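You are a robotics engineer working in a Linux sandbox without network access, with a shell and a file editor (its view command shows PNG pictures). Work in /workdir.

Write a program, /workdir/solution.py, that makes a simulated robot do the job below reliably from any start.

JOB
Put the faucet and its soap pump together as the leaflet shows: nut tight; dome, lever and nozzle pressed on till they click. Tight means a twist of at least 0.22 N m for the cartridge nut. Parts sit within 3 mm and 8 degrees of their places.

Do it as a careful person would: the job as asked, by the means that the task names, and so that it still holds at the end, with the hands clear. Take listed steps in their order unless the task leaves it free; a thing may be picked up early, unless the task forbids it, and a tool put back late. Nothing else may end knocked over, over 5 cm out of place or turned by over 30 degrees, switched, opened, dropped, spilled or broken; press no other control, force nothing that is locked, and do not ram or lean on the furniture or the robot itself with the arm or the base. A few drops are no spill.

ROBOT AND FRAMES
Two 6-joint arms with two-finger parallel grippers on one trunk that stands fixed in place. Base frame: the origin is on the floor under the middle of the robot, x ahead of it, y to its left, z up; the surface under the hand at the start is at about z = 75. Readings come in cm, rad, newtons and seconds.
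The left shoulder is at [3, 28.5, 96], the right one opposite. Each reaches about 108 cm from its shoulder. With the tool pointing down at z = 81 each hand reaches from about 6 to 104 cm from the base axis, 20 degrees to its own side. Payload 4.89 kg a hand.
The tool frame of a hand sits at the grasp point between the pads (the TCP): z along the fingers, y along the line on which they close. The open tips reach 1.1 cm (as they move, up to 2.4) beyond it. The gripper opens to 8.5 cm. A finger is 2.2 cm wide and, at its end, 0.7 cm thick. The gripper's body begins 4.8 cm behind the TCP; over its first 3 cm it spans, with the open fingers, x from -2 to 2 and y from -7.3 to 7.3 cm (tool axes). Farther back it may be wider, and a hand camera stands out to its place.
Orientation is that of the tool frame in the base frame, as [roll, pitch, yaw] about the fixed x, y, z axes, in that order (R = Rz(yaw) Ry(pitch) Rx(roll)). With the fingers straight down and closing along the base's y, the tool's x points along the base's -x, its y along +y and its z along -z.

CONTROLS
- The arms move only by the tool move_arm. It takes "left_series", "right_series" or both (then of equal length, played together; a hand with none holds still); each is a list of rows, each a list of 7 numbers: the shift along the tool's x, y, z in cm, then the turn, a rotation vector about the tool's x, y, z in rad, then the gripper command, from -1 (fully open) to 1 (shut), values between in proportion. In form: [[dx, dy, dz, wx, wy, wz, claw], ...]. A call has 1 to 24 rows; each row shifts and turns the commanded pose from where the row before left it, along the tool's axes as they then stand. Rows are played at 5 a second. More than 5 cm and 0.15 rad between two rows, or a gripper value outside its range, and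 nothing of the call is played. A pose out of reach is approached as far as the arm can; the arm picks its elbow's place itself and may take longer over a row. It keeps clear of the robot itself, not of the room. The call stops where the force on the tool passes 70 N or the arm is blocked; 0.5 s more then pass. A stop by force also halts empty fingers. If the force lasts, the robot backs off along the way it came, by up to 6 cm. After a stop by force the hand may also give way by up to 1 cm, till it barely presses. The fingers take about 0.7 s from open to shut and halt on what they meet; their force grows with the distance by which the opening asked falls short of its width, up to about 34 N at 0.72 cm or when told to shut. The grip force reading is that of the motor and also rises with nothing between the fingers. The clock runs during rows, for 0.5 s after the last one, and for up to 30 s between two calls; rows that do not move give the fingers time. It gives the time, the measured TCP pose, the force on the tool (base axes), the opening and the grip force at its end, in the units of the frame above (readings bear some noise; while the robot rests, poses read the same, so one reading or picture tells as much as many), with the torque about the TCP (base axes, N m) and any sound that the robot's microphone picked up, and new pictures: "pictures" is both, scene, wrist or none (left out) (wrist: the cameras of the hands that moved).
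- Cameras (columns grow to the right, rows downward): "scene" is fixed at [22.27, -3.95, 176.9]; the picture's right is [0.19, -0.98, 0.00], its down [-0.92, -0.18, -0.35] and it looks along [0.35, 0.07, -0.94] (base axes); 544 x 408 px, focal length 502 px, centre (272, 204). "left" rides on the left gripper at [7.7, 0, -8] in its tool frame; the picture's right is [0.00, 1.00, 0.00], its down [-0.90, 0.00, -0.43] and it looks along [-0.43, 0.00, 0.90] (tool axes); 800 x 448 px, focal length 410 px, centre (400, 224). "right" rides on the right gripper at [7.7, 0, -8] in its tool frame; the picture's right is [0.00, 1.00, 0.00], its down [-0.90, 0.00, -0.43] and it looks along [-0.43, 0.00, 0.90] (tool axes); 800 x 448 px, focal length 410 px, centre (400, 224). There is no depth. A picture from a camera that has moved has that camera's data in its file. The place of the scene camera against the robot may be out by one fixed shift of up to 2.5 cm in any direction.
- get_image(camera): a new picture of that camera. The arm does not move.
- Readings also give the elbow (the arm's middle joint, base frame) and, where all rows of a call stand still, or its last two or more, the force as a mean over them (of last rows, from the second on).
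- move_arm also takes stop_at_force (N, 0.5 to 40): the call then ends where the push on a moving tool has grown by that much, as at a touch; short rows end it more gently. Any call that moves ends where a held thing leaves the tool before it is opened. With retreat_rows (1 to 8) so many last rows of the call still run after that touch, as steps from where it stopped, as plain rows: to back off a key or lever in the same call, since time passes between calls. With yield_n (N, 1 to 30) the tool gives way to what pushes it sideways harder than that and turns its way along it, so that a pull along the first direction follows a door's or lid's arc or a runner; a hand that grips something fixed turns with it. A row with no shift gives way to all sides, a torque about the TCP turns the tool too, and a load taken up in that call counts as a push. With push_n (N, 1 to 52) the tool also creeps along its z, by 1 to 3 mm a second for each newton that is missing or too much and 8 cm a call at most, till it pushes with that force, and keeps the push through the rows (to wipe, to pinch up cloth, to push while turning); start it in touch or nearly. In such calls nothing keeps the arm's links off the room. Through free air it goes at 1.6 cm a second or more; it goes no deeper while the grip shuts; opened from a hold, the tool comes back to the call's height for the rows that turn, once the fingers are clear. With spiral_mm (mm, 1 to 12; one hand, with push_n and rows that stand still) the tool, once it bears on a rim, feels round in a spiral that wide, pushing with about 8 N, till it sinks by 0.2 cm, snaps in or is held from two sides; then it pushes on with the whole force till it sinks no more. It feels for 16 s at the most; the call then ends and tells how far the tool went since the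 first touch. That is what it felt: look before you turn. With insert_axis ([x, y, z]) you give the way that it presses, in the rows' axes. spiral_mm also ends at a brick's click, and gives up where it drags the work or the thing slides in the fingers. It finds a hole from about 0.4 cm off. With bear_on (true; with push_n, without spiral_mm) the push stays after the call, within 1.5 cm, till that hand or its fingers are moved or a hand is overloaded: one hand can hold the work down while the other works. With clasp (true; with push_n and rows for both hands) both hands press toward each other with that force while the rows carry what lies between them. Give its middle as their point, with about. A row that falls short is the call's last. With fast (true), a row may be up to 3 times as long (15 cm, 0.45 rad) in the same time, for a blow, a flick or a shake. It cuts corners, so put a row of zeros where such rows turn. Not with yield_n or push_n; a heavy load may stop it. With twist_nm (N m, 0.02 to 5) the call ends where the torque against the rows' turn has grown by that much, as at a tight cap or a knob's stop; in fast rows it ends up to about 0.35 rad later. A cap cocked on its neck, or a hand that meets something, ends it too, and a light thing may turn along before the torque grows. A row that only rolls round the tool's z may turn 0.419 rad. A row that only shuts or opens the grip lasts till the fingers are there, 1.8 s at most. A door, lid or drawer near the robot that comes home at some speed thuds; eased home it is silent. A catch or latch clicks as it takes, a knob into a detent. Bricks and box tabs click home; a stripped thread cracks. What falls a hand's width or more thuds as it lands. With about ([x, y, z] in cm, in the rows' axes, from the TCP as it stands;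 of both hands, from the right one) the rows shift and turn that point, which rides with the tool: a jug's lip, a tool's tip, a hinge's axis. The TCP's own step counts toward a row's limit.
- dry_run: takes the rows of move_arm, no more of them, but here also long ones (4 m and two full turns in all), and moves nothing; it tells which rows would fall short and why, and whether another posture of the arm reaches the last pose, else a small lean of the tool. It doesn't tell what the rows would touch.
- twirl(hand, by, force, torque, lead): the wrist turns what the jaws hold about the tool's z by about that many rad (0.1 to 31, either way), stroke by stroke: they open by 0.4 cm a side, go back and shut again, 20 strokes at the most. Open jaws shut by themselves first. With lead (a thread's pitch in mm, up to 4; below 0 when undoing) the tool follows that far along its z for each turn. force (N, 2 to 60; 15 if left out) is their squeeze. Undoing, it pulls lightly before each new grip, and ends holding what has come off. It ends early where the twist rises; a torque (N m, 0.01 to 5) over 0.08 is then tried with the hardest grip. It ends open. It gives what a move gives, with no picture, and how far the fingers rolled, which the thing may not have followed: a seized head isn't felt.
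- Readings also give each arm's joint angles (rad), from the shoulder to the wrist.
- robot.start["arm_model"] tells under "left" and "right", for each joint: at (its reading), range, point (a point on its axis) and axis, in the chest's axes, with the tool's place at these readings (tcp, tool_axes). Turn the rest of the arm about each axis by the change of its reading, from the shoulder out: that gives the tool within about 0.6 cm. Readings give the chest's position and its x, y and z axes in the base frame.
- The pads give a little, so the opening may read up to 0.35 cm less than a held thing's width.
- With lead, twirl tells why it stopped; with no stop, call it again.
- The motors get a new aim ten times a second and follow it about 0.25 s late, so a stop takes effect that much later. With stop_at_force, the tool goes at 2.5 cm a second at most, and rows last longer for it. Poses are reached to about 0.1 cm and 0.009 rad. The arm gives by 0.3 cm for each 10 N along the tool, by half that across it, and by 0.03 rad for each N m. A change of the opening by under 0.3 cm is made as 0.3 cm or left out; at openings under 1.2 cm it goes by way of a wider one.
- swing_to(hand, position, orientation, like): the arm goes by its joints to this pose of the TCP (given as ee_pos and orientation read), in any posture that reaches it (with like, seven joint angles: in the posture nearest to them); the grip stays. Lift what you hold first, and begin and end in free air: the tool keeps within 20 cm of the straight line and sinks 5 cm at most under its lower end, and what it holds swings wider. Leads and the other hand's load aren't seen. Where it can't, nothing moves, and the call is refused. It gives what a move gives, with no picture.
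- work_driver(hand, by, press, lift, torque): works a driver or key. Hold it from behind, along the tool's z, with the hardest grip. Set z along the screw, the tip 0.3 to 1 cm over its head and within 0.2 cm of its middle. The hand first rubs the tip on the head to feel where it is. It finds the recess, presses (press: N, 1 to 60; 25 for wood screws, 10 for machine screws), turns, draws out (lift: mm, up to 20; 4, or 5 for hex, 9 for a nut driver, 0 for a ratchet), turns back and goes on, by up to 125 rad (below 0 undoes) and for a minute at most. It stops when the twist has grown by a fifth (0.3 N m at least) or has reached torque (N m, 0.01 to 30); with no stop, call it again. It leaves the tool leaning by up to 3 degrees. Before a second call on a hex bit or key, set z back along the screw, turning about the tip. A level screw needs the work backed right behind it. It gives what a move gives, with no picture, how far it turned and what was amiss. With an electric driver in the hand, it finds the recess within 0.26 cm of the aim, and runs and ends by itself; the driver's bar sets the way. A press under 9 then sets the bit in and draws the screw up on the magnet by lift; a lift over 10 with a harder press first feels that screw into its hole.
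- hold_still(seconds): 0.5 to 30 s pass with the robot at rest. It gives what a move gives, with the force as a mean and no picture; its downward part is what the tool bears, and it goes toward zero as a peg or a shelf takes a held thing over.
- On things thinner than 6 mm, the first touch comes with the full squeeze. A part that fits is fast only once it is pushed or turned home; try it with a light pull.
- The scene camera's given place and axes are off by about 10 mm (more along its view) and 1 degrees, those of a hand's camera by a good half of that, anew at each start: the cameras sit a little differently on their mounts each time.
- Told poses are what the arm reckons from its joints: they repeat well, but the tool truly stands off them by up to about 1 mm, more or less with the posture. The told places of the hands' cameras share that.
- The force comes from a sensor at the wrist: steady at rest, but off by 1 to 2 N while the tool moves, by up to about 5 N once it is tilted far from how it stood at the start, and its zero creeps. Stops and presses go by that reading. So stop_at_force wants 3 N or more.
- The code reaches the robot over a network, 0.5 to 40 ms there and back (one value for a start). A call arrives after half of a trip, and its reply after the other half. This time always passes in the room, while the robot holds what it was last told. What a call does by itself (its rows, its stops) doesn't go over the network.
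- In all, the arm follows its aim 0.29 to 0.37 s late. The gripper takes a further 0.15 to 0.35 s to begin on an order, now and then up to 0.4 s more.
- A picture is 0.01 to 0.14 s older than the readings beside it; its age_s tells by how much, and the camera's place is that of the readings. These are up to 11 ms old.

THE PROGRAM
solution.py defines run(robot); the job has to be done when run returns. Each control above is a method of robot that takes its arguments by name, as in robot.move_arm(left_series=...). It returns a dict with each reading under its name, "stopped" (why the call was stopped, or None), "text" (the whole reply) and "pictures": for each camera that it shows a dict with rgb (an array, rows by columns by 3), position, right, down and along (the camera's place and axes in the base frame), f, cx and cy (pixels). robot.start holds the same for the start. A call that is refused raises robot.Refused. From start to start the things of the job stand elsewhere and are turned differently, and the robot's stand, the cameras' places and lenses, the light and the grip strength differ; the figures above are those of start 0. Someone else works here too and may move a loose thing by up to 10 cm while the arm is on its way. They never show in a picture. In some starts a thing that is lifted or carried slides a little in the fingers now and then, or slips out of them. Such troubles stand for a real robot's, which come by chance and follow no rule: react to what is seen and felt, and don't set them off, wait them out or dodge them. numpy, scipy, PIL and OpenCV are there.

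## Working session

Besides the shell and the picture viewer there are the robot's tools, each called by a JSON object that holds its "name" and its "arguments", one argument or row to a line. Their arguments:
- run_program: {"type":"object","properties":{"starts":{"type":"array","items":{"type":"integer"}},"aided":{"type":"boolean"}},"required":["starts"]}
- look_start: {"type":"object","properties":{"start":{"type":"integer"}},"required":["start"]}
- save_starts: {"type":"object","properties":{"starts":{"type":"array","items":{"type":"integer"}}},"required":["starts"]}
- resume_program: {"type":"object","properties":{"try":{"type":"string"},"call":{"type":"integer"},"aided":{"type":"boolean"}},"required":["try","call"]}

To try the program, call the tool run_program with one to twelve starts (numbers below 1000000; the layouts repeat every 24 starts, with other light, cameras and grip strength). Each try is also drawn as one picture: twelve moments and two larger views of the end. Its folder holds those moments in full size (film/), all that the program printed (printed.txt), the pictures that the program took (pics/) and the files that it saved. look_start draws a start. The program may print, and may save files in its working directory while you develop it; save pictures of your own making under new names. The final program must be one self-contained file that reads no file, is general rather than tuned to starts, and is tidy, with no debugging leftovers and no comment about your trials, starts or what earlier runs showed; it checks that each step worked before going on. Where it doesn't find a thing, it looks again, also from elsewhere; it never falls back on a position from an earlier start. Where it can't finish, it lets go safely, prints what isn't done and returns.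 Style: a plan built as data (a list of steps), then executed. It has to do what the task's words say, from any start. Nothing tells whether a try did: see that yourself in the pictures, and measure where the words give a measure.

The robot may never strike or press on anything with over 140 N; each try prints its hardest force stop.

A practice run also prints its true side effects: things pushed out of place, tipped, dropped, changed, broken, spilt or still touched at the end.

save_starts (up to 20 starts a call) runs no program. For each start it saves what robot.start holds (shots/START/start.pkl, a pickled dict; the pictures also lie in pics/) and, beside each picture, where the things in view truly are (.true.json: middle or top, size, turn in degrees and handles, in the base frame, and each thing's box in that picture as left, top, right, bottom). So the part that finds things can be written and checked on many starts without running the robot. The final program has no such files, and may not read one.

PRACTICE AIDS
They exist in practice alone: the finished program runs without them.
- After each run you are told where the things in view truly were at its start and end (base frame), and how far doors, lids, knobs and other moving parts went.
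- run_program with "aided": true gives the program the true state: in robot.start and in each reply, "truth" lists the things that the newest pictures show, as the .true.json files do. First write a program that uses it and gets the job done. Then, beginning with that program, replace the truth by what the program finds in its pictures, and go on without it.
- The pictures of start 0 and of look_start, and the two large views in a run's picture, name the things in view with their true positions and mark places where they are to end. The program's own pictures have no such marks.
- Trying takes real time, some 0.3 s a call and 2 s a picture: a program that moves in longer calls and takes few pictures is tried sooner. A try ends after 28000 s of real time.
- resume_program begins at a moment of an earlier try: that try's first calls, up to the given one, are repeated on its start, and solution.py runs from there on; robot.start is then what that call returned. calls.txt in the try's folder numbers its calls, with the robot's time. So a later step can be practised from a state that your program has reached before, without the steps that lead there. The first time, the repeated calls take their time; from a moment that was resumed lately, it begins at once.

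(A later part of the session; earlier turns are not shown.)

```bash
cd /workdir; cat dev/p1_*.py dev/p2_*.py
```

```text
"""Assembles the kitchen faucet and its soap pump as the leaflet shows.

Lengths are in cm, angles in rad; a pose is a 4 x 4 matrix in the base frame. Parts are found and
measured by matching the edges of simple solid models against pictures of the hand cameras.
"""
import copy
import functools
import itertools
from dataclasses import dataclass, field
from typing import Callable

import cv2
import numpy as np
from scipy import ndimage
from scipy.spatial import ConvexHull, cKDTree
from scipy.spatial.transform import Rotation

# ------------------------------------------------------------------------------------ geometry

X, Y, Z = np.eye(3)
TABLE = 75.0


def shift(x=0.0, y=0.0, z=0.0):
    pose = np.eye(4)
    pose[:3, 3] = x, y, z
    return pose


def turn(axis, angle=1.0):
    pose = np.eye(4)
    pose[:3, :3] = cv2.Rodrigues(np.asarray(axis, float) * angle)[0]
    return pose


def inverse(pose):
    out = np.eye(4)
    out[:3, :3] = pose[:3, :3].T
    out[:3, 3] = -pose[:3, :3].T @ pose[:3, 3]
    return out


def carry(pose, points):
    return np.asarray(points, float) @ pose[:3, :3].T + pose[:3, 3]


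def rotvec(pose):
    return Rotation.from_matrix(pose[:3, :3]).as_rotvec()


def from_twist(twist):
    return shift(*twist[:3]) @ turn(twist[3:])


def to_twist(pose):
    return np.r_[pose[:3, 3], rotvec(pose)]


def norm(vectors):
    return np.sqrt(np.sum(np.square(vectors), axis=-1))


def wrap(angle):
    return (angle + np.pi) % (2 * np.pi) - np.pi


def heading(vector):
    return np.arctan2(vector[1], vector[0])


def lean(pose):
    """The angle between a pose's z axis and the vertical."""
    return np.arccos(np.clip(pose[2, 2], -1, 1))


def turn_onto(start, end):
    """The shortest turn that takes one direction onto another."""
    axis = np.cross(start, end)
    if norm(axis) < 1e-9:
        return np.eye(4) if np.dot(start, end) > 0 else turn(X if abs(start[0]) < 0.9 else Y, np.pi)
    return turn(axis / norm(axis), np.arctan2(norm(axis), np.dot(start, end)))


def angle_between(a, b):
    return np.arccos(np.clip(np.dot(a, b), -1, 1))


def all_directions(count):
    """Unit vectors spread evenly over the sphere."""
    z = 1 - (2 * np.arange(count) + 1) / count
    angle = np.pi * (3 - np.sqrt(5)) * np.arange(count)
    return np.c_[np.sqrt(1 - z * z) * np.cos(angle), np.sqrt(1 - z * z) * np.sin(angle), z]


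def line_samples(a, b, step):
    count = max(1, int(norm(b - a) / step + 0.5))
    share = (np.arange(count)[:, None] + 0.5) / count
    return a + share * (b - a), np.tile((b - a) / norm(b - a), (count, 1))


def circle_samples(radius, z, step):
    count = max(8, int(2 * np.pi * radius / step))
    angle = np.arange(count) * 2 * np.pi / count
    cos, sin = np.cos(angle), np.sin(angle)
    return np.c_[radius * cos, radius * sin, np.full(count, z)], np.c_[-sin, cos, np.zeros(count)]


class Round:
    """A cylinder, cone or tube about the z axis of its frame; rims names the ends that show an edge."""

    def __init__(self, low, high, radius, top_radius=None, bore=0.0, frame=None, rims="lh", tint=None):
        self.low, self.high, self.radius, self.bore = low, high, radius, bore
        self.top_radius = radius if top_radius is None else top_radius
        self.slope = (self.top_radius - radius) / (high - low)
        self.frame = np.eye(4) if frame is None else frame
        self.unframe = inverse(self.frame)
        self.rims, self.tint = rims, tint

    def distance(self, points):
        p = carry(self.unframe, points)
        r, z = np.hypot(p[..., 0], p[..., 1]), p[..., 2]
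        side = (r - self.radius - self.slope * (np.clip(z, self.low, self.high) - self.low)) / np.hypot(1, self.slope)
        if self.bore:
            side = np.maximum(side, self.bore - r)
        end = np.maximum(self.low - z, z - self.high)
        return np.where((side > 0) & (end > 0), np.hypot(side, end), np.maximum(side, end))

    def edges(self, eye, step):
        """Runs of (points, directions) that may show as edges from the eye."""
        runs = []
        for end, z, radius in (("l", self.low, self.radius), ("h", self.high, self.top_radius)):
            if end in self.rims:
                runs += [circle_samples(r, z, step) for r in (radius, self.bore) if r]
        ex, ey, ez = carry(self.unframe, eye)
        cosine = (self.radius + self.slope * (ez - self.low)) / max(np.hypot(ex, ey), 1e-9)
        if abs(cosine) < 1:
            for angle in np.arctan2(ey, ex) + np.array([1, -1]) * np.arccos(cosine):
                out = np.array([np.cos(angle), np.sin(angle), 0])
                runs.append(line_samples(out * self.radius + Z * self.low, out * self.top_radius + Z * self.high, step))
        return [(carry(self.frame, p), d @ self.frame[:3, :3].T) for p, d in runs]

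    def skin(self, step):
        levels = np.linspace(self.low, self.high, 2 + int((self.high - self.low) / step))
        rings = [circle_samples(self.radius + self.slope * (z - self.low), z, step)[0] for z in levels]
        return carry(self.frame, np.vstack(rings))


class Block:
    """A box with the given spans along the axes of its frame."""

    def __init__(self, xs, ys, zs, frame=None, tint=None):
        self.spans = np.array([xs, ys, zs], float)
        self.middle, self.half = self.spans.mean(1), abs(self.spans[:, 1] - self.spans[:, 0]) / 2
        self.frame = np.eye(4) if frame is None else frame
        self.unframe = inverse(self.frame)
        self.tint = tint

    def distance(self, points):
        q = abs(carry(self.unframe, points) - self.middle) - self.half
        most = np.maximum(np.maximum(q[..., 0], q[..., 1]), q[..., 2])
        return np.where(most > 0, norm(np.maximum(q, 0)), most)

    def edges(self, eye, step):
        runs = []
        for axis, signs in itertools.product(range(3), itertools.product((-1, 1), repeat=2)):
            a, b = (self.middle + self.half * np.insert(signs, axis, end) for end in (-1, 1))
            runs.append(line_samples(a, b, step))
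        return [(carry(self.frame, p), d @ self.frame[:3, :3].T) for p, d in runs]

    def skin(self, step):
        ticks = [np.linspace(a, b, 2 + int(abs(b - a) / step)) for a, b in self.spans]
        grid = np.stack(np.meshgrid(*ticks), -1).reshape(-1, 3)
        return carry(self.frame, grid[(abs(grid - self.middle) > self.half - 1e-6).any(1)])


def pipe(path, radius, tint=None):
    """Round pieces along a bent path."""
    path = np.array(path, float)
    return [Round(0, norm(b - a), radius, frame=shift(*a) @ turn_onto(Z, (b - a) / norm(b - a)),
                  rims="h" if i == len(path) - 2 else "", tint=tint)
            for i, (a, b) in enumerate(zip(path, path[1:]))]


class Shape:
    """A rigid thing made of solids, in its own frame."""

    def __init__(self, solids, marks=(), step=0.25):
        self.solids, self.marks, self.step = list(solids), list(marks), step
        self.skin = np.vstack([solid.skin(max(0.4, step)) for solid in self.solids])
        self.middle = (self.skin.min(0) + self.skin.max(0)) / 2
        self.reach = norm(self.skin - self.middle).max()

    def distance(self, points):
        return np.min([solid.distance(points) for solid in self.solids], axis=0)

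    def hides(self, points, eye):
        """Which points lie behind the shape for the eye (all in the shape's frame)."""
        rays = eye - points
        rays /= norm(rays)[:, None]
        nearest = np.sum((self.middle - points) * rays, axis=1)
        spare = self.reach ** 2 - np.sum((points + nearest[:, None] * rays - self.middle) ** 2, axis=1)
        chord = np.sqrt(np.maximum(spare, 0))
        travel, end = np.maximum(nearest - chord, 0.1), np.minimum(nearest + chord, norm(eye - points))
        hidden = np.zeros(len(points), bool)
        live = np.flatnonzero(travel < end)
        while len(live):
            gap = self.distance(points[live] + travel[live, None] * rays[live])
            hidden[live[gap < -0.015]] = True
            travel[live] += np.maximum(gap, 0.15 + 0.1 * np.minimum(travel[live], 2))
            live = live[(gap >= -0.015) & (travel[live] < end[live])]
        return hidden

    def edges(self, eye, step=None):
        """Points and directions of the edges that the eye sees."""
        runs = [run for solid in self.solids + self.marks for run in solid.edges(eye, step or self.step)]
        points, directions = (np.vstack(column) for column in zip(*runs))
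        seen = ~self.hides(points, eye)
        return points[seen], directions[seen]

    def lying(self, down, height):
        """The pose in which the shape lies on a surface with one of its directions pointing down."""
        return shift(z=height + (self.skin @ down).max()) @ turn_onto(down, -Z)

    def hull(self):
        """The corners of the convex hull, from the centre of mass."""
        grid = np.mgrid[tuple(map(slice, self.skin.min(0), self.skin.max(0), [0.15] * 3))].reshape(3, -1).T
        return self.skin[ConvexHull(self.skin).vertices] - grid[self.distance(grid) < 0].mean(0)

    def settled(self, down):
        """The direction that points down once the shape, let go on a surface, has toppled to rest."""
        nudges = all_directions(60)
        for stride in (0.12, 0.04):
            for _ in range(40):
                near = down + stride * nudges
                near /= norm(near)[:, None]
                heights = (self.hull @ near.T).max(0)
                if heights.min() > (self.hull @ down).max() - 0.03 * stride:
                    break
                down = near[np.argmin(heights)]
        return down


# -------------------------------------------------------------------------------------- models
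# Each part has its origin under the middle of its round body, z up as assembled and x to the front.

BRASS, BLUE, PLAIN, WOOD, BENCH = range(5)
DECK_TOP = TABLE + 7.0
PUMP_SEAT = 11.0
FULL_OPENING = 8.53


def disc(radius, z, x=0.0, y=0.0):
    return Round(z - 0.01, z, radius, frame=shift(x, y), rims="h")


DECK = Shape([Block((-5.42, 5.42), (-6.45, 14.87), (-2.55, 0), tint=PLAIN),
              Round(0, 0.58, 2.89, tint=PLAIN),
              Round(0.58, 4.6, 1.95, rims="", tint=BRASS),
              Round(4.6, 8.2, 1.95, bore=1.6, rims="h", tint=BRASS),
              Round(0, 1.18, 1.98, bore=1.0, frame=shift(y=PUMP_SEAT), tint=PLAIN)], step=0.35)
DECK_FEET = Shape([Block((-5, 5), (-6.0, -3.9), (-7, -2.5)), Block((-5, 5), (12.4, 14.5), (-7, -2.5)),
                   Block((-1, 1), (-8.1, -6.0), (-7, -6.6)), Block((-1, 1), (14.5, 16.6), (-7, -6.6))], step=1.0)
RING = Shape([Round(0, 0.8, 2.57, bore=2.07, tint=PLAIN)])
SPOUT_PATH = [(2.2, 0, 1.72), (14.3, 0, 6.8), (15.2, 0, 6.85), (15.8, 0, 6.3), (16.0, 0, 5.3), (16.0, 0, 3.6)]
SPOUT = Shape([Round(0, 4.5, 2.57, bore=2.1, tint=PLAIN)] + pipe(SPOUT_PATH, 0.97, PLAIN), step=0.3)
CARTRIDGE = Shape([Round(0, 3.6, 1.47, tint=BLUE), Round(3.6, 4.95, 1.1, tint=BLUE),
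                   Block((-0.48, 0.48), (-0.48, 0.48), (4.95, 6.48), tint=BRASS),
                   Block((1.3, 1.83), (-0.27, 0.27), (0.8, 3.1), tint=PLAIN)], step=0.15)
NUT = Shape([Round(0, 1.45, 2.42, bore=2.05, rims="l", tint=BRASS),
             Round(1.45, 1.8, 2.42, bore=1.15, rims="h", tint=BRASS)])
DOME = Shape([Round(0, 1.83, 2.84, bore=2.5, tint=PLAIN), Round(1.83, 2.35, 2.84, 2.6, bore=2.0, rims="", tint=PLAIN),
              Round(2.35, 2.7, 2.6, 1.95, bore=1.17, rims="", tint=PLAIN)], marks=[disc(1.17, 2.7)])
LEVER = Shape([Round(0, 1.55, 1.87, tint=PLAIN), Round(1.55, 2.37, 1.9, rims="h", tint=PLAIN),
               Round(2.37, 2.7, 1.9, 1.6, rims="h", tint=PLAIN),
               Block((1.5, 8.15), (-0.65, 0.65), (-0.25, 0.15), frame=shift(z=2.05) @ turn(Y, -0.21), tint=PLAIN)],
              marks=[disc(0.25, 2.7, 0.6, 0.4), disc(0.25, 2.7, 0.6, -0.4)], step=0.2)
PUMP = Shape([Round(0, 3.0, 0.7, tint=PLAIN), Round(3.0, 4.36, 1.3, tint=PLAIN), Round(4.36, 5.84, 0.45, tint=PLAIN)],
             step=0.15)
NOZZLE = Shape([Round(0, 1.4, 1.23, tint=PLAIN), Round(1.4, 2.25, 1.27, rims="", tint=PLAIN),
                Round(2.25, 2.4, 1.27, 1.11, rims="h", tint=PLAIN)]
               + pipe([(1.1, 0, 1.85), (5.05, 0, 1.85), (5.6, 0, 1.25)], 0.26, PLAIN), step=0.15)
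SPOUT_REST = Shape([Block((-11, 11), (-4, 4), (0, 1.2), tint=WOOD),
                    Round(1.2, 3.2, 1.87, frame=shift(-7.05), tint=WOOD),
                    Block((7.6, 10.15), (-1.38, 1.38), (1.2, 4.9), tint=WOOD)], step=0.5)
PUMP_BLOCK = Shape([Block((-2.5, 2.5), (-2.5, 2.5), (0, 2), tint=WOOD)], marks=[disc(0.85, 2.01)], step=0.35)
LEAFLET = Shape([Block((-0.4, 0), (-21, 21), (0, 30.4), frame=turn(Y, -0.52), tint=PLAIN)], step=1.0)
LEAFLET_FOOT = Shape([Block((-0.4, 0), (-21, 21), (0, 6), frame=turn(Y, -0.52), tint=PLAIN)], step=1.0)
LEAFLET_STAND = Shape([Block((-3.5, 0), (-21, 21), (0, 30.4), frame=turn(Y, -0.52)),
                       Block((-19.3, -6.5), (-21, 21), (0, 11)), Block((-18, -12.5), (-21, 21), (11, 22))], step=1.5)


def tip_reach(opening):
    """How far the fingertips stand beyond the TCP."""
    return np.sqrt(5.75 ** 2 - (opening / 2 - 0.55) ** 2) - 3.3


def finger_solids(opening):
    inner, tip = opening / 2, tip_reach(opening)
    return [Block((-half, half), (side * inner, side * (inner + thick)), (tip - back, tip - front))
            for side in (-1, 1)
            for half, thick, back, front in ((1.1, 0.75, 3.8, 0), (0.8, 1.45, 4, 0.9), (1.5, 2.7, 6.2, 3.8))]


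@functools.lru_cache(maxsize=None)
def fingers(opening):
    return Shape(finger_solids(opening), step=2.0)


@functools.lru_cache(maxsize=None)
def hand_skin(opening):
    """Points on the outside of the gripper, its camera and its mount, in the tool frame."""
    span = max(6.4, opening / 2 + 3)
    body = [Block((-2, 2), (-span, span), (-9.7, -4.8)), Round(-19, -9.5, 3.9),
            Block((-4.9, -2), (-1.7, 1.7), (-11.5, -7.6)), Block((4, 9.4), (-2.2, 2.2), (-12, -7.3))]
    return np.vstack([solid.skin(0.75) for solid in finger_solids(opening)] + [solid.skin(1.6) for solid in body])


@dataclass(frozen=True, eq=False)
class Grip:
    """A stretch of a part, along the z axis of the frame, that the pads may close on."""
    frame: np.ndarray
    width: float
    reach: float            # how far the fingertips go beyond the frame's origin
    flat: bool = False      # whether the pads have to close along the frame's y axis


@dataclass(frozen=True, eq=False)
class Kind:
    """A kind of loose thing. It is fitted by its first grip; the others serve to move and right it."""
    name: str
    shape: Shape
    keyed: bool = False     # whether it has a front
    grips: tuple = ()
    slant: float = 0.53     # how far the fingers may slant against its axis while it is fitted
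    rests: tuple = (shift(z=TABLE),)
    slack: tuple = (0.5, 0.5, 0.08, 0.01, 0.01, 0.2)


SPOUT_RESTS = (*(shift(z=TABLE + z) @ turn(Y, dip) for dip, z in ((0, 1.2), (0.18, 0.45), (0.26, 0.66), (0.33, 2.0))),
               *(shift(z=TABLE + 2.5) @ turn(Y, 0.085) @ turn(X, roll) for roll in (np.pi / 2, -np.pi / 2)))
TUBE = shift(*SPOUT_PATH[0]) @ turn(Y, 1.173)
HANDLE = shift(z=2.0) @ turn(Y, np.pi / 2 - 0.21)

spout_rest = Kind("spout rest", SPOUT_REST, keyed=True)
pump_block = Kind("pump block", PUMP_BLOCK, keyed=True)
spout = Kind("spout", SPOUT, True,
             (Grip(shift(z=2.9), 5.15, 1.6), *(Grip(TUBE @ shift(z=along), 1.95, 0.8) for along in (3.8, 6.5, 9.5))),
             rests=SPOUT_RESTS, slack=(0.7, 0.7, 0.5, 0.1, 0.1, 0.1))
nut = Kind("cartridge nut", NUT, False, (Grip(shift(z=0.9), 4.85, 0.6),))
cartridge = Kind("cartridge", CARTRIDGE, True,
                 (Grip(shift(z=4.3), 2.2, 0.45), Grip(shift(z=2.4), 2.95, 0.6), Grip(shift(z=4.65), 2.2, 0.3)), slant=0.3)
ring = Kind("bearing ring", RING, False, (Grip(shift(z=0.4), 5.15, 0.26),))
dome = Kind("dome", DOME, False, (Grip(shift(z=1.1), 5.7, 0.7),))
lever = Kind("lever", LEVER, True, (Grip(shift(z=1.3), 3.8, 0.8), Grip(HANDLE @ shift(z=3.9), 1.3, 0.5, True),
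                                    Grip(HANDLE @ shift(z=3.9) @ turn(Z, np.pi / 2), 0.4, 0.5, True)))
pump = Kind("soap pump", PUMP, False, (Grip(shift(z=3.7), 2.6, 0.45),), slant=1.06)
nozzle = Kind("nozzle", NOZZLE, True,
              (Grip(shift(z=1.2), 2.55, 0.8), Grip(shift(2.9, 0, 1.85) @ turn(Y, np.pi / 2), 0.52, 0.45)))
LOOSE = (spout_rest, pump_block, spout, nut, cartridge, ring, ring, dome, lever, pump, nozzle)


@functools.lru_cache(maxsize=None)
def ways_to_lie(kind, leaning=False):
    """The directions of a part that may point down after a fall: on a bare surface, or propped on something."""
    ways = []
    for down in (-Z, Z, *all_directions(300)):
        down = down if leaning else kind.shape.settled(down)
        if not kind.keyed:
            down = np.array([norm(down[:2]), 0, -abs(down[2]) if kind is ring else down[2]])
        if all(angle_between(down, way) > (0.3 if kind.keyed else 0.15) for way in ways):
            ways.append(down)
    return ways
```

```bash
cd /workdir; cat dev/p3_*.py dev/p4_*.py
```

```text
# -------------------------------------------------------------------------------------- vision

BINS = 8
CELL = 0.3
LEVEL = 0.4


@dataclass(eq=False)
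class Thing:
    """A shape at a pose, with how well the pictures bear it out (0 to 1)."""
    shape: Shape
    pose: np.ndarray
    score: float = 0.0

    @property
    def middle(self):
        return carry(self.pose, self.shape.middle)

    @property
    def skin(self):
        return carry(self.pose, self.shape.skin)

    def hides(self, points, eye):
        back = inverse(self.pose)
        return self.shape.hides(carry(back, points), carry(back, eye))

    def distance(self, points):
        return self.shape.distance(carry(inverse(self.pose), points))


@dataclass
class Camera:
    """How a hand camera truly sits against its told place."""
    correction: np.ndarray = field(default_factory=lambda: np.eye(4))


def ramp(values, zero, one):
    return np.clip((values - zero) / (one - zero), 0, 1)


def edge_strength(tensor, nx, ny):
    """The gradient along a normal, less what runs across it."""
    along = tensor[..., 0] * nx * nx + 2 * tensor[..., 1] * nx * ny + tensor[..., 2] * ny * ny
    return np.sqrt(np.maximum(3 * along - 2 * (tensor[..., 0] + tensor[..., 2]), 0))


def saturate(strength):
    return strength ** 2 / (strength ** 2 + 49)


class View:
    """One picture of a hand camera, turned into edge and tint evidence."""

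    def __init__(self, picture, camera, tool, opening):
        self.camera, self.tool = camera, tool
        self.told = shift(*picture["position"])
        self.told[:3, :3] = Rotation.from_matrix(np.c_[picture["right"], picture["down"], picture["along"]]).as_matrix()
        self.focal, self.centre = picture["f"], np.array([picture["cx"], picture["cy"]]) - 0.5
        self.fingers = Thing(fingers(round(opening, 1)), tool)
        rgb = cv2.GaussianBlur(np.asarray(picture["rgb"], np.float32), (0, 0), 0.8)
        self.size = np.array(rgb.shape[1::-1])
        layers = np.dstack([rgb, 2 * rgb[..., 1] - rgb[..., 0] - rgb[..., 2]])
        gx, gy = (cv2.Sobel(layers, -1, dx, 1 - dx, scale=1 / 8) for dx in (1, 0))
        gain = 220 / (cv2.GaussianBlur(rgb[..., 1], (0, 0), 6) + 60)
        self.tensor = np.dstack([(a * b).sum(2) * gain ** 2 for a, b in ((gx, gx), (gx, gy), (gy, gy))])
        red, green, blue = np.log(rgb + 8).transpose(2, 0, 1)
        greenness, warmth = green - (red + blue) / 2, red - blue
        bench = ramp(greenness, 0.04, 0.08) * ramp(abs(warmth), 0.45, 0.3)
        warmth = warmth - (np.median(warmth[bench > 0.9]) if np.any(bench > 0.9) else 0)
        plain = (1 - bench) * ramp(abs(warmth), 0.35, 0.2)
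        glare = ramp(rgb[..., 1], 240, 252)
        tints = {BRASS: np.maximum(ramp(warmth, 0.45, 0.8), 0.7 * glare), BLUE: ramp(warmth, -0.25, -0.55),
                 PLAIN: np.maximum(plain, 0.7 * glare), BENCH: np.maximum(bench, 0.6 * glare),
                 WOOD: np.maximum(ramp(warmth, 0.12, 0.25) * ramp(warmth, 1.1, 0.8), 0.6 * glare)}
        self.tints = np.dstack([(255 * tints[tint]).astype(np.uint8) for tint in sorted(tints)])

    @property
    def pose(self):
        return self.told @ self.camera.correction

    @property
    def eye(self):
        return self.pose[:3, 3]

    def project(self, points):
        local = carry(inverse(self.pose), points)
        return local[..., :2] / np.maximum(local[..., 2:], 0.5) * self.focal + self.centre

    def holds(self, pixels, margin=2):
        return np.all((pixels > margin) & (pixels < self.size - 1 - margin), axis=-1)

    def shows(self, points, screens=()):
        """Which points lie in the picture, behind neither the fingers nor a screen."""
        seen = self.holds(self.project(points))
        for screen in (self.fingers, *screens):
            if seen.any():
                seen[seen] = ~screen.hides(points[seen], self.eye)
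        return seen

    def share_of(self, thing, screens=()):
        return self.shows(thin(thing.skin, 40), screens).mean()

    def tint_at(self, points, tints):
        pixels = np.rint(self.project(points)).astype(int)
        return self.tints[pixels[:, 1], pixels[:, 0], tints] / 255

    def outline(self, thing, screens=()):
        """The thing's edge samples that show here, in its own frame."""
        points, directions = thing.shape.edges(carry(inverse(thing.pose), self.eye))
        seen = self.shows(carry(thing.pose, points), screens)
        return points[seen], directions[seen]

    def match(self, points, directions, width):
        """For edge samples: their picture normals, the offsets of the edges near them, and trust in those."""
        pixels = self.project(points)
        along = self.project(points + 0.01 * directions) - pixels
        normals = np.c_[-along[:, 1], along[:, 0]] / (norm(along)[:, None] + 1e-12)
        steps = np.arange(-int(2.5 * width + 2), int(2.5 * width + 2) + 0.1, 0.5 if width < 3 else 1.0)
        probes = (pixels[:, None] + steps[:, None] * normals[:, None]).astype(np.float32)
        strength = edge_strength(cv2.remap(self.tensor, probes, None, cv2.INTER_CUBIC), normals[:, :1], normals[:, 1:])
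        before, here, after = strength[:, :-2], strength[:, 1:-1], strength[:, 2:]
        peak = (here > before) & (here >= after)
        fraction = np.where(peak, 0.5 * (before - after) / np.minimum(before - 2 * here + after, -1e-6), 0)
        offsets = steps[1:-1] + fraction * (steps[1] - steps[0])
        weights = peak * saturate(here) * np.exp(-0.5 * (offsets / width) ** 2)
        total = weights.sum(1)
        return normals, (weights * offsets).sum(1) / (total + 1e-9), np.minimum(total, 1)

    def open_area(self, screens, height):
        """A picture mask of where points at this height are not covered by the fingers or a screen."""
        mask = np.full(self.size[::-1], 255, np.uint8)
        for screen in (self.fingers, *screens):
            for solid in screen.shape.solids:
                points = carry(screen.pose, solid.skin(2.0))
                points = points[(points[:, 2] > height + 0.3) & (carry(inverse(self.pose), points)[:, 2] > 0.5)]
                if len(points) > 2:
                    cv2.fillConvexPoly(mask, cv2.convexHull(self.project(points).astype(np.int32)), 0)
        return cv2.erode(mask, np.ones((5, 5), np.uint8))

    def level_edges(self):
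        """For each direction bin, how near each pixel is to a level edge that runs that way."""
        pose = self.pose
        spot = pose[:3, 3] + pose[:3, 2] * (pose[2, 3] - TABLE) / max(-pose[2, 2], 0.3)
        size = 2 * max(1, round(0.1 * self.focal / norm(spot - pose[:3, 3]))) + 1
        maps = []
        for angle in np.arange(BINS) * np.pi / BINS:
            dx, dy = self.project(spot + turn(Z, angle)[:3, 0]) - self.project(spot)
            strength = edge_strength(self.tensor, *np.float32([-dy, dx] / np.hypot(dx, dy)))
            maps.append(cv2.dilate((255 * saturate(0.7 * strength)).astype(np.uint8), np.ones((size, size), np.uint8)))
        return np.dstack(maps)


def fit(thing, views, slack, widths, screens=(), axes=None, camera=None):
    """The thing moved till its edges lie on those in the views.

    slack is how far it may shift along and turn about the axes (of the base, by default); widths are
    the search ranges in pixels, one for each round. A given camera is calibrated along the way.
    """
    pivot = shift(*thing.middle) if axes is None else axes
    stiffness = 1 / np.r_[slack, [1.0] * 3, [0.02] * 3] ** 2
    twist, moved = np.zeros(6), thing
    for round_, width in enumerate(widths):
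        if round_ % 3 == 0:
            outlines = [view.outline(moved, screens) for view in views]
        state = np.r_[twist, np.zeros(6) if camera is None else to_twist(camera.correction)]
        hessian, pull = np.diag(stiffness), -stiffness * state
        for view, (points, directions) in zip(views, outlines):
            if len(points) == 0:
                continue
            points = carry(moved.pose, points)
            normals, offsets, trust = view.match(points, directions @ moved.pose[:3, :3].T, width)
            local = carry(inverse(view.pose), points)
            slope = np.c_[normals, -np.sum(normals * local[:, :2], axis=1) / local[:, 2]] * view.focal / local[:, 2:]
            slope_at_pivot = slope @ view.pose[:3, :3].T @ pivot[:3, :3]
            jacobian = np.c_[slope_at_pivot, np.cross(carry(inverse(pivot), points) - twist[:3], slope_at_pivot),
                             np.c_[slope, np.cross(local, slope)] * -float(view.camera is camera)]
            weighted = jacobian.T * (trust / (trust + 0.3) / (3 * max(width, 1)) ** 2)
            hessian, pull = hessian + weighted @ jacobian, pull + weighted @ offsets
        step = np.linalg.solve(hessian, pull)
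        twist = np.r_[twist[:3] + step[:3], rotvec(turn(step[3:6]) @ turn(twist[3:]))]
        moved = Thing(thing.shape, pivot @ from_twist(twist) @ inverse(pivot) @ thing.pose)
        if camera is not None:
            camera.correction = camera.correction @ from_twist(step[6:])
    moved.score = support(moved, views, screens)
    return moved


def support(thing, views, screens=()):
    """How well the views show the thing's edges and tints at its pose, from 0 to 1."""
    edges, tints = [], []
    for view in views:
        points, directions = view.outline(thing, screens)
        if len(points):
            width = max(1.0, 0.06 * view.focal / norm(thing.middle - view.eye))
            edges.append(view.match(carry(thing.pose, points), directions @ thing.pose[:3, :3].T, width)[2])
        points, kinds = top_face(thing)
        seen = view.shows(points, (thing, *screens))
        tints.append(view.tint_at(points[seen], kinds[seen]))
    if sum(map(len, edges)) < 20 or sum(map(len, tints)) < 3:
        return 0.0
    return np.concatenate(edges).mean() * (0.4 + 0.6 * np.concatenate(tints).mean())


def top_face(thing):
    """Points well inside what shows of a thing from straight above, with their tints."""
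    skin = thing.skin
    low, high = skin.min(0), skin.max(0)
    step = np.clip(np.sqrt(np.prod((high - low)[:2])) / 14, 0.2, 1.5)
    grid = np.mgrid[low[0]:high[0]:step, low[1]:high[1]:step].reshape(2, -1).T
    points = np.c_[grid, np.full(len(grid), high[2] + 0.1)]
    live = np.arange(len(points))
    while len(live):
        drop = thing.distance(points[live])
        points[live, 2] -= np.where(drop > 0.02, np.maximum(drop, 0.06), 0)
        live = live[(drop > 0.02) & (points[live, 2] > low[2])]
    points = points[thing.distance(points - 0.18 * Z) < -0.08]
    local = carry(inverse(thing.pose), points)
    nearest = np.argmin([solid.distance(local) for solid in thing.shape.solids], axis=0)
    return points, np.array([solid.tint for solid in thing.shape.solids])[nearest]


class Atlas:
    """The views laid over each other on a grid of the table, one map for each height."""

    def __init__(self, views, low, high, screens=(), rim=13.0):
        self.views, self.screens = views, screens
        self.rim = int(rim / CELL) + 1
        self.origin = np.asarray(low, float)[:2]
        self.cells = np.ceil((np.asarray(high)[:2] - self.origin) / CELL).astype(int) + 1
        self.evidence = [np.dstack([view.level_edges(), view.tints]) for view in views]
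        self.maps = {}

    def level(self, index):
        if index not in self.maps:
            height = TABLE + index * LEVEL
            grid = np.indices(self.cells + 2 * self.rim).transpose(1, 2, 0) - self.rim
            points = np.dstack([self.origin + CELL * grid, np.full(grid.shape[:2], height)])
            total = np.zeros((*grid.shape[:2], self.evidence[0].shape[2]), np.float32)
            weights = np.zeros(grid.shape[:2], np.float32)
            for view, evidence in zip(self.views, self.evidence):
                pixels = view.project(points).astype(np.float32)
                steepness = (view.eye[2] - height) / norm(view.eye - points)
                weight = cv2.remap(view.open_area(self.screens, height), pixels, None, cv2.INTER_NEAREST) / 255
                weight = (weight * steepness ** 4).astype(np.float32)
                total += weight[..., None] * cv2.remap(evidence, pixels, None, cv2.INTER_NEAREST)
                weights += weight
            mean = (total + 0.05 * 70) / (weights[..., None] + 0.05)
            self.maps[index] = np.ascontiguousarray(mean.transpose(2, 0, 1).astype(np.uint16))
        return self.maps[index]

    def mean(self, points, channels):
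        """For each cell, the mean evidence at the points if they were laid down there."""
        total = np.zeros(self.cells, np.uint16)
        corners = np.rint(points[:, :2] / CELL).astype(int) + self.rim
        levels = np.rint((points[:, 2] - TABLE) / LEVEL).astype(int)
        for (i, j), level, channel in zip(corners, levels, channels):
            total += self.level(level)[channel, i:i + self.cells[0], j:j + self.cells[1]]
        return total.astype(np.float32) / (255 * max(len(points), 1))

    def search(self, shape, rests, yaws, count, possible=lambda thing: True):
        """The likeliest few places of the shape in one of its resting poses."""
        found = []
        for rest in rests:
            rest = shift(*-carry(rest, shape.middle)[:2]) @ rest
            points, directions = shape.edges(carry(inverse(rest), (TABLE + 300) * Z))
            points, directions = carry(rest, points), directions @ rest[:3, :3].T
            level = np.flatnonzero(abs(directions[:, 2]) < 0.6)
            level = thin(level, 120)
            points, angles = points[level], heading(directions[level].T)
            face, kinds = (thin(column, 30) for column in top_face(Thing(shape, rest)))
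            best, best_yaw = np.zeros(self.cells, np.float32), np.zeros(self.cells)
            for yaw in yaws:
                edges = self.mean(carry(turn(Z, yaw), points), np.rint((angles + yaw) * BINS / np.pi).astype(int) % BINS)
                score = edges * (0.3 + 0.7 * self.mean(carry(turn(Z, yaw), face), BINS + kinds))
                best_yaw[score > best] = yaw
                best = np.maximum(best, score)
            peaks = np.argwhere(best == cv2.dilate(best, np.ones((7, 7), np.uint8)))
            found += [(best[i, j], i, j, best_yaw[i, j], rest) for i, j in peaks[np.argsort(-best[tuple(peaks.T)])[:200]]]
        likely = (Thing(shape, shift(*(self.origin + CELL * np.array([i, j]))) @ turn(Z, yaw) @ rest, score)
                  for score, i, j, yaw, rest in sorted(found, key=lambda place: -place[0]))
        return list(itertools.islice(filter(possible, likely), count))


def gap(points, things, enough=6.0):
    """The least distance from the points to any of the things, up to enough."""
    for thing in things:
        near = points[norm(points - thing.middle) < thing.shape.reach + enough]
        if len(near):
            enough = min(enough, thing.distance(near).min())
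    return enough


def overlaps(thing, others):
    skin = thin(thing.skin, 150)
    return any(np.mean(other.distance(skin) < 0.1) > 0.2 for other in others
               if norm(other.middle - thing.middle) < other.shape.reach + thing.shape.reach)


def thin(items, count):
    return items[np.linspace(0, len(items) - 1, min(count, len(items))).astype(int)]


def all_yaws(shape):
    return np.linspace(-np.pi, np.pi, int(2 * np.pi * shape.reach / 0.45), endpoint=False)


# ---------------------------------------------------------------------------------------- arms

DOWN = turn(Y, np.pi)
CAMERA_MOUNT = shift(7.7, 0, -8) @ turn(Y, -0.445)


class Trouble(Exception):
    """A step did not go as planned."""


def camera_above(target, distance, azimuth=0.0, slant=0.0):
    """The tool pose whose camera looks at the target, slanting toward the azimuth."""
    return (shift(*target) @ turn(Z, azimuth) @ turn(Y, -slant) @ shift(z=distance) @ DOWN @ inverse(CAMERA_MOUNT))


def swing_and_spin(pose):
    """A tool's attitude as a spin about the vertical followed by a swing away from it."""
    swing = turn_onto(-Z, pose[:3, 2])
    return rotvec(swing), heading(-(inverse(swing) @ pose)[:3, 0])


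def pose_gap(a, b):
    """How far two poses are apart, a turn counting as it would move a point 10 cm out."""
    return norm(to_twist(inverse(a) @ b) * [1, 1, 1, 10, 10, 10])


def claw_for(opening):
    return float(np.clip(1 - 2 * opening / FULL_OPENING, -1, 1))


class Arm:
    def __init__(self, robot, name):
        self.robot, self.name = robot, name
        self.side = 1 if name == "left" else -1
        self.camera = Camera()
        self.claw = -1.0
        self.load = None        # the held thing, in the tool frame
        self.load_width = 0.0
        self.clicks = 0
        self.note(robot.start)
        model = robot.start["arm_model"][name]
        chest = np.array(robot.start["chest position"])
        base, shoulder, _, elbow, wrist1, wrist2, wrist3 = np.array(model["point"]) + chest
        across = np.array(model["axis"][1])
        self.base = base
        self.offsets = [(point - base) @ across for point in (shoulder, elbow, wrist2)]
        self.upper = norm(np.cross(elbow - shoulder, across))
        self.fore, self.wrist = norm(wrist1 - elbow), abs((wrist3 - wrist2) @ model["axis"][5])
        self.tool_length = abs((model["tcp"] + chest - wrist2) @ model["axis"][6])

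    def note(self, reply):
        self.reply = reply
        self.pose = shift(*reply[f"{self.name}_ee_pos"])
        self.pose[:3, :3] = Rotation.from_euler("xyz", reply[f"{self.name}_orientation"]).as_matrix()
        self.opening = reply[f"{self.name}_grip_width"]
        self.clicks += "snap" in str(reply.get("heard"))

    def wrist_joints(self, pose):
        """The arm's plane (ahead and across), the axis of its middle wrist joint, and its three wrist points."""
        wrist3 = pose[:3, 3] - self.tool_length * pose[:3, 2]
        bearing = heading(wrist3 - self.base) - np.arcsin(self.offsets[2] / max(norm((wrist3 - self.base)[:2]), 20))
        ahead, across = turn(Z, bearing)[:3, :2].T
        outward = np.cross(pose[:3, 2], across)
        outward /= norm(outward) + 1e-9
        wrist2 = wrist3 - self.wrist * outward
        return ahead, across, outward, wrist2 + (self.offsets[1] - self.offsets[2]) * across, wrist2, wrist3

    def reined(self, pose):
        """The pose drawn level toward the shoulder as far as it is out of reach."""
        for _ in range(3):
            ahead, _, _, wrist1, _, _ = self.wrist_joints(pose)
            limit = np.sqrt(max((self.upper + self.fore - 1.7) ** 2 - (wrist1[2] - self.base[2]) ** 2, 0))
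            excess = (wrist1 - self.base) @ ahead - limit
            if excess <= 0:
                break
            pose = shift(*-excess * ahead) @ pose
        return pose

    def roll(self, pose):
        """The angle of the arm's last joint."""
        outward = self.wrist_joints(pose)[2]
        return np.arctan2(np.cross(-outward, pose[:3, 0]) @ pose[:3, 2], -outward @ pose[:3, 0])

    def reaches(self, pose):
        """Whether the pose lies well within what the joints allow."""
        ahead, across, _, wrist1, _, _ = self.wrist_joints(pose)
        x, z = (wrist1 - self.base) @ ahead, wrist1[2] - self.base[2]
        return (20 < np.hypot(x, z) < self.upper + self.fore - 1.5 and x > 8
                and abs(self.roll(pose)) < 2.95 and abs(pose[:3, 2] @ across) < 0.9)

    def links(self, pose):
        """Points along the arm's links, with the radius at each."""
        ahead, across, outward, wrist1, wrist2, wrist3 = self.wrist_joints(pose)
        x, z = (wrist1 - self.base) @ ahead, wrist1[2] - self.base[2]
        cosine = (self.upper ** 2 + x * x + z * z - self.fore ** 2) / (2 * self.upper * np.hypot(x, z))
        rise = np.arctan2(z, x) + np.arccos(np.clip(cosine, -1, 1))
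        bend = self.base + self.upper * (np.cos(rise) * ahead + np.sin(rise) * Z)
        shoulder, elbow = self.offsets[0] * across, self.offsets[1] * across
        links = [(self.base + shoulder, bend + shoulder, 6.0), (bend + elbow, wrist1, 5.0),
                 (wrist1 + self.side * 2 * across, wrist2, 4.6), (wrist2 - 2 * outward, wrist3 + 2 * outward, 4.6),
                 (wrist3, wrist3 + 6 * pose[:3, 2], 4.2)]
        points = [np.linspace(a, b, 2 + int(norm(b - a) / 4)) for a, b, _ in links]
        return np.vstack(points), np.repeat([radius for _, _, radius in links], list(map(len, points)))

    def between(self, start, end, step):
        """Poses on a straight way to the end, turning the way round that the wrist allows."""
        (swing0, spin0), (swing1, spin1) = swing_and_spin(start), swing_and_spin(end)
        spin = wrap(spin1 - spin0)
        spin += 2 * np.pi * round((self.roll(start) - self.roll(end) - spin) / (2 * np.pi))
        count = int(max(norm(end[:3, 3] - start[:3, 3]) / step, np.hypot(spin, norm(swing1 - swing0)) / 0.11) + 0.98)
        return [*(shift(*(start[:3, 3] + t * (end[:3, 3] - start[:3, 3]))) @ turn(swing0 + t * (swing1 - swing0))
                  @ turn(Z, spin0 + t * spin) @ DOWN for t in np.arange(1, count) / max(count, 1)), end]

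    def way(self, *waypoints, step):
        corners = [self.pose, *waypoints]
        return [pose for a, b in zip(corners, corners[1:]) for pose in self.between(a, b, step)]

    def is_at(self, pose, tolerance):
        return pose_gap(self.pose, pose) < tolerance

    def stopped_by(self, reason):
        return reason in (self.reply["stopped"] or "")

    def play(self, poses, **options):
        """Runs through the poses; returns whether it got to the last one."""
        for first in range(0, len(poses), 24):
            chunk = [self.pose, *poses[first:first + 24]]
            rows = [[*map(float, to_twist(inverse(a) @ b)), self.claw] for a, b in zip(chunk, chunk[1:])]
            self.note(self.robot.move_arm(**{f"{self.name}_series": rows}, pictures="none", **options))
            if self.load and (self.opening < self.load_width - 0.8 or self.stopped_by("left the tool")):
                self.load = None
                raise Trouble("the part slipped out of the fingers")
            if self.reply["stopped"] or not self.is_at(chunk[-1], 0.35):
                return False
        return True

    def follow(self, *waypoints, step=4.0):
        poses = self.way(*waypoints, step=step)
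        for _ in range(6):
            if self.play(poses + poses[-1:]):
                return
            if self.reply["stopped"] and not self.stopped_by("left the tool"):
                break
            nearest = np.argmin([pose_gap(self.pose, pose) for pose in poses])
            poses = self.way(poses[nearest], step=step) + poses[nearest + 1:]
        raise Trouble(f"the {self.name} arm did not get through: {self.reply['stopped'] or 'it fell short'}")

    def feel(self, goal, force=5.0):
        """Moves slowly toward the goal; returns how far short of it a touch ended the move."""
        for _ in range(3):
            poses = self.way(goal, step=0.45)
            if self.play(poses + poses[-1:], stop_at_force=force) or self.reply["stopped"]:
                break
        return norm(goal[:3, 3] - self.pose[:3, 3]) if self.reply["stopped"] else 0.0

    def press(self, force, **options):
        """Pushes straight down."""
        self.play([self.pose] * 12, push_n=force, insert_axis=list(map(float, -self.pose[2, :3])), **options)

    def twirl(self, angle, torque):
        """Turns the nut between the fingers; returns whether it came to bear that torque."""
        self.note(self.robot.twirl(hand=self.name, by=angle, torque=torque, lead=float(np.copysign(2, angle)), force=25))
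        self.claw = claw_for(self.opening)
        return self.stopped_by("rose to the torque")

    def set_opening(self, opening):
        self.claw = claw_for(opening)
        self.play([self.pose])

    def release(self):
        self.load = None
        self.set_opening(self.opening + 0.9)

    def back_off(self, distance):
        self.follow(self.reined(self.pose @ shift(z=-distance)), step=1.6)

    def look(self):
        reply = self.robot.get_image(camera=self.name)
        return View(reply["pictures"][self.name], self.camera, self.pose, self.opening)
```

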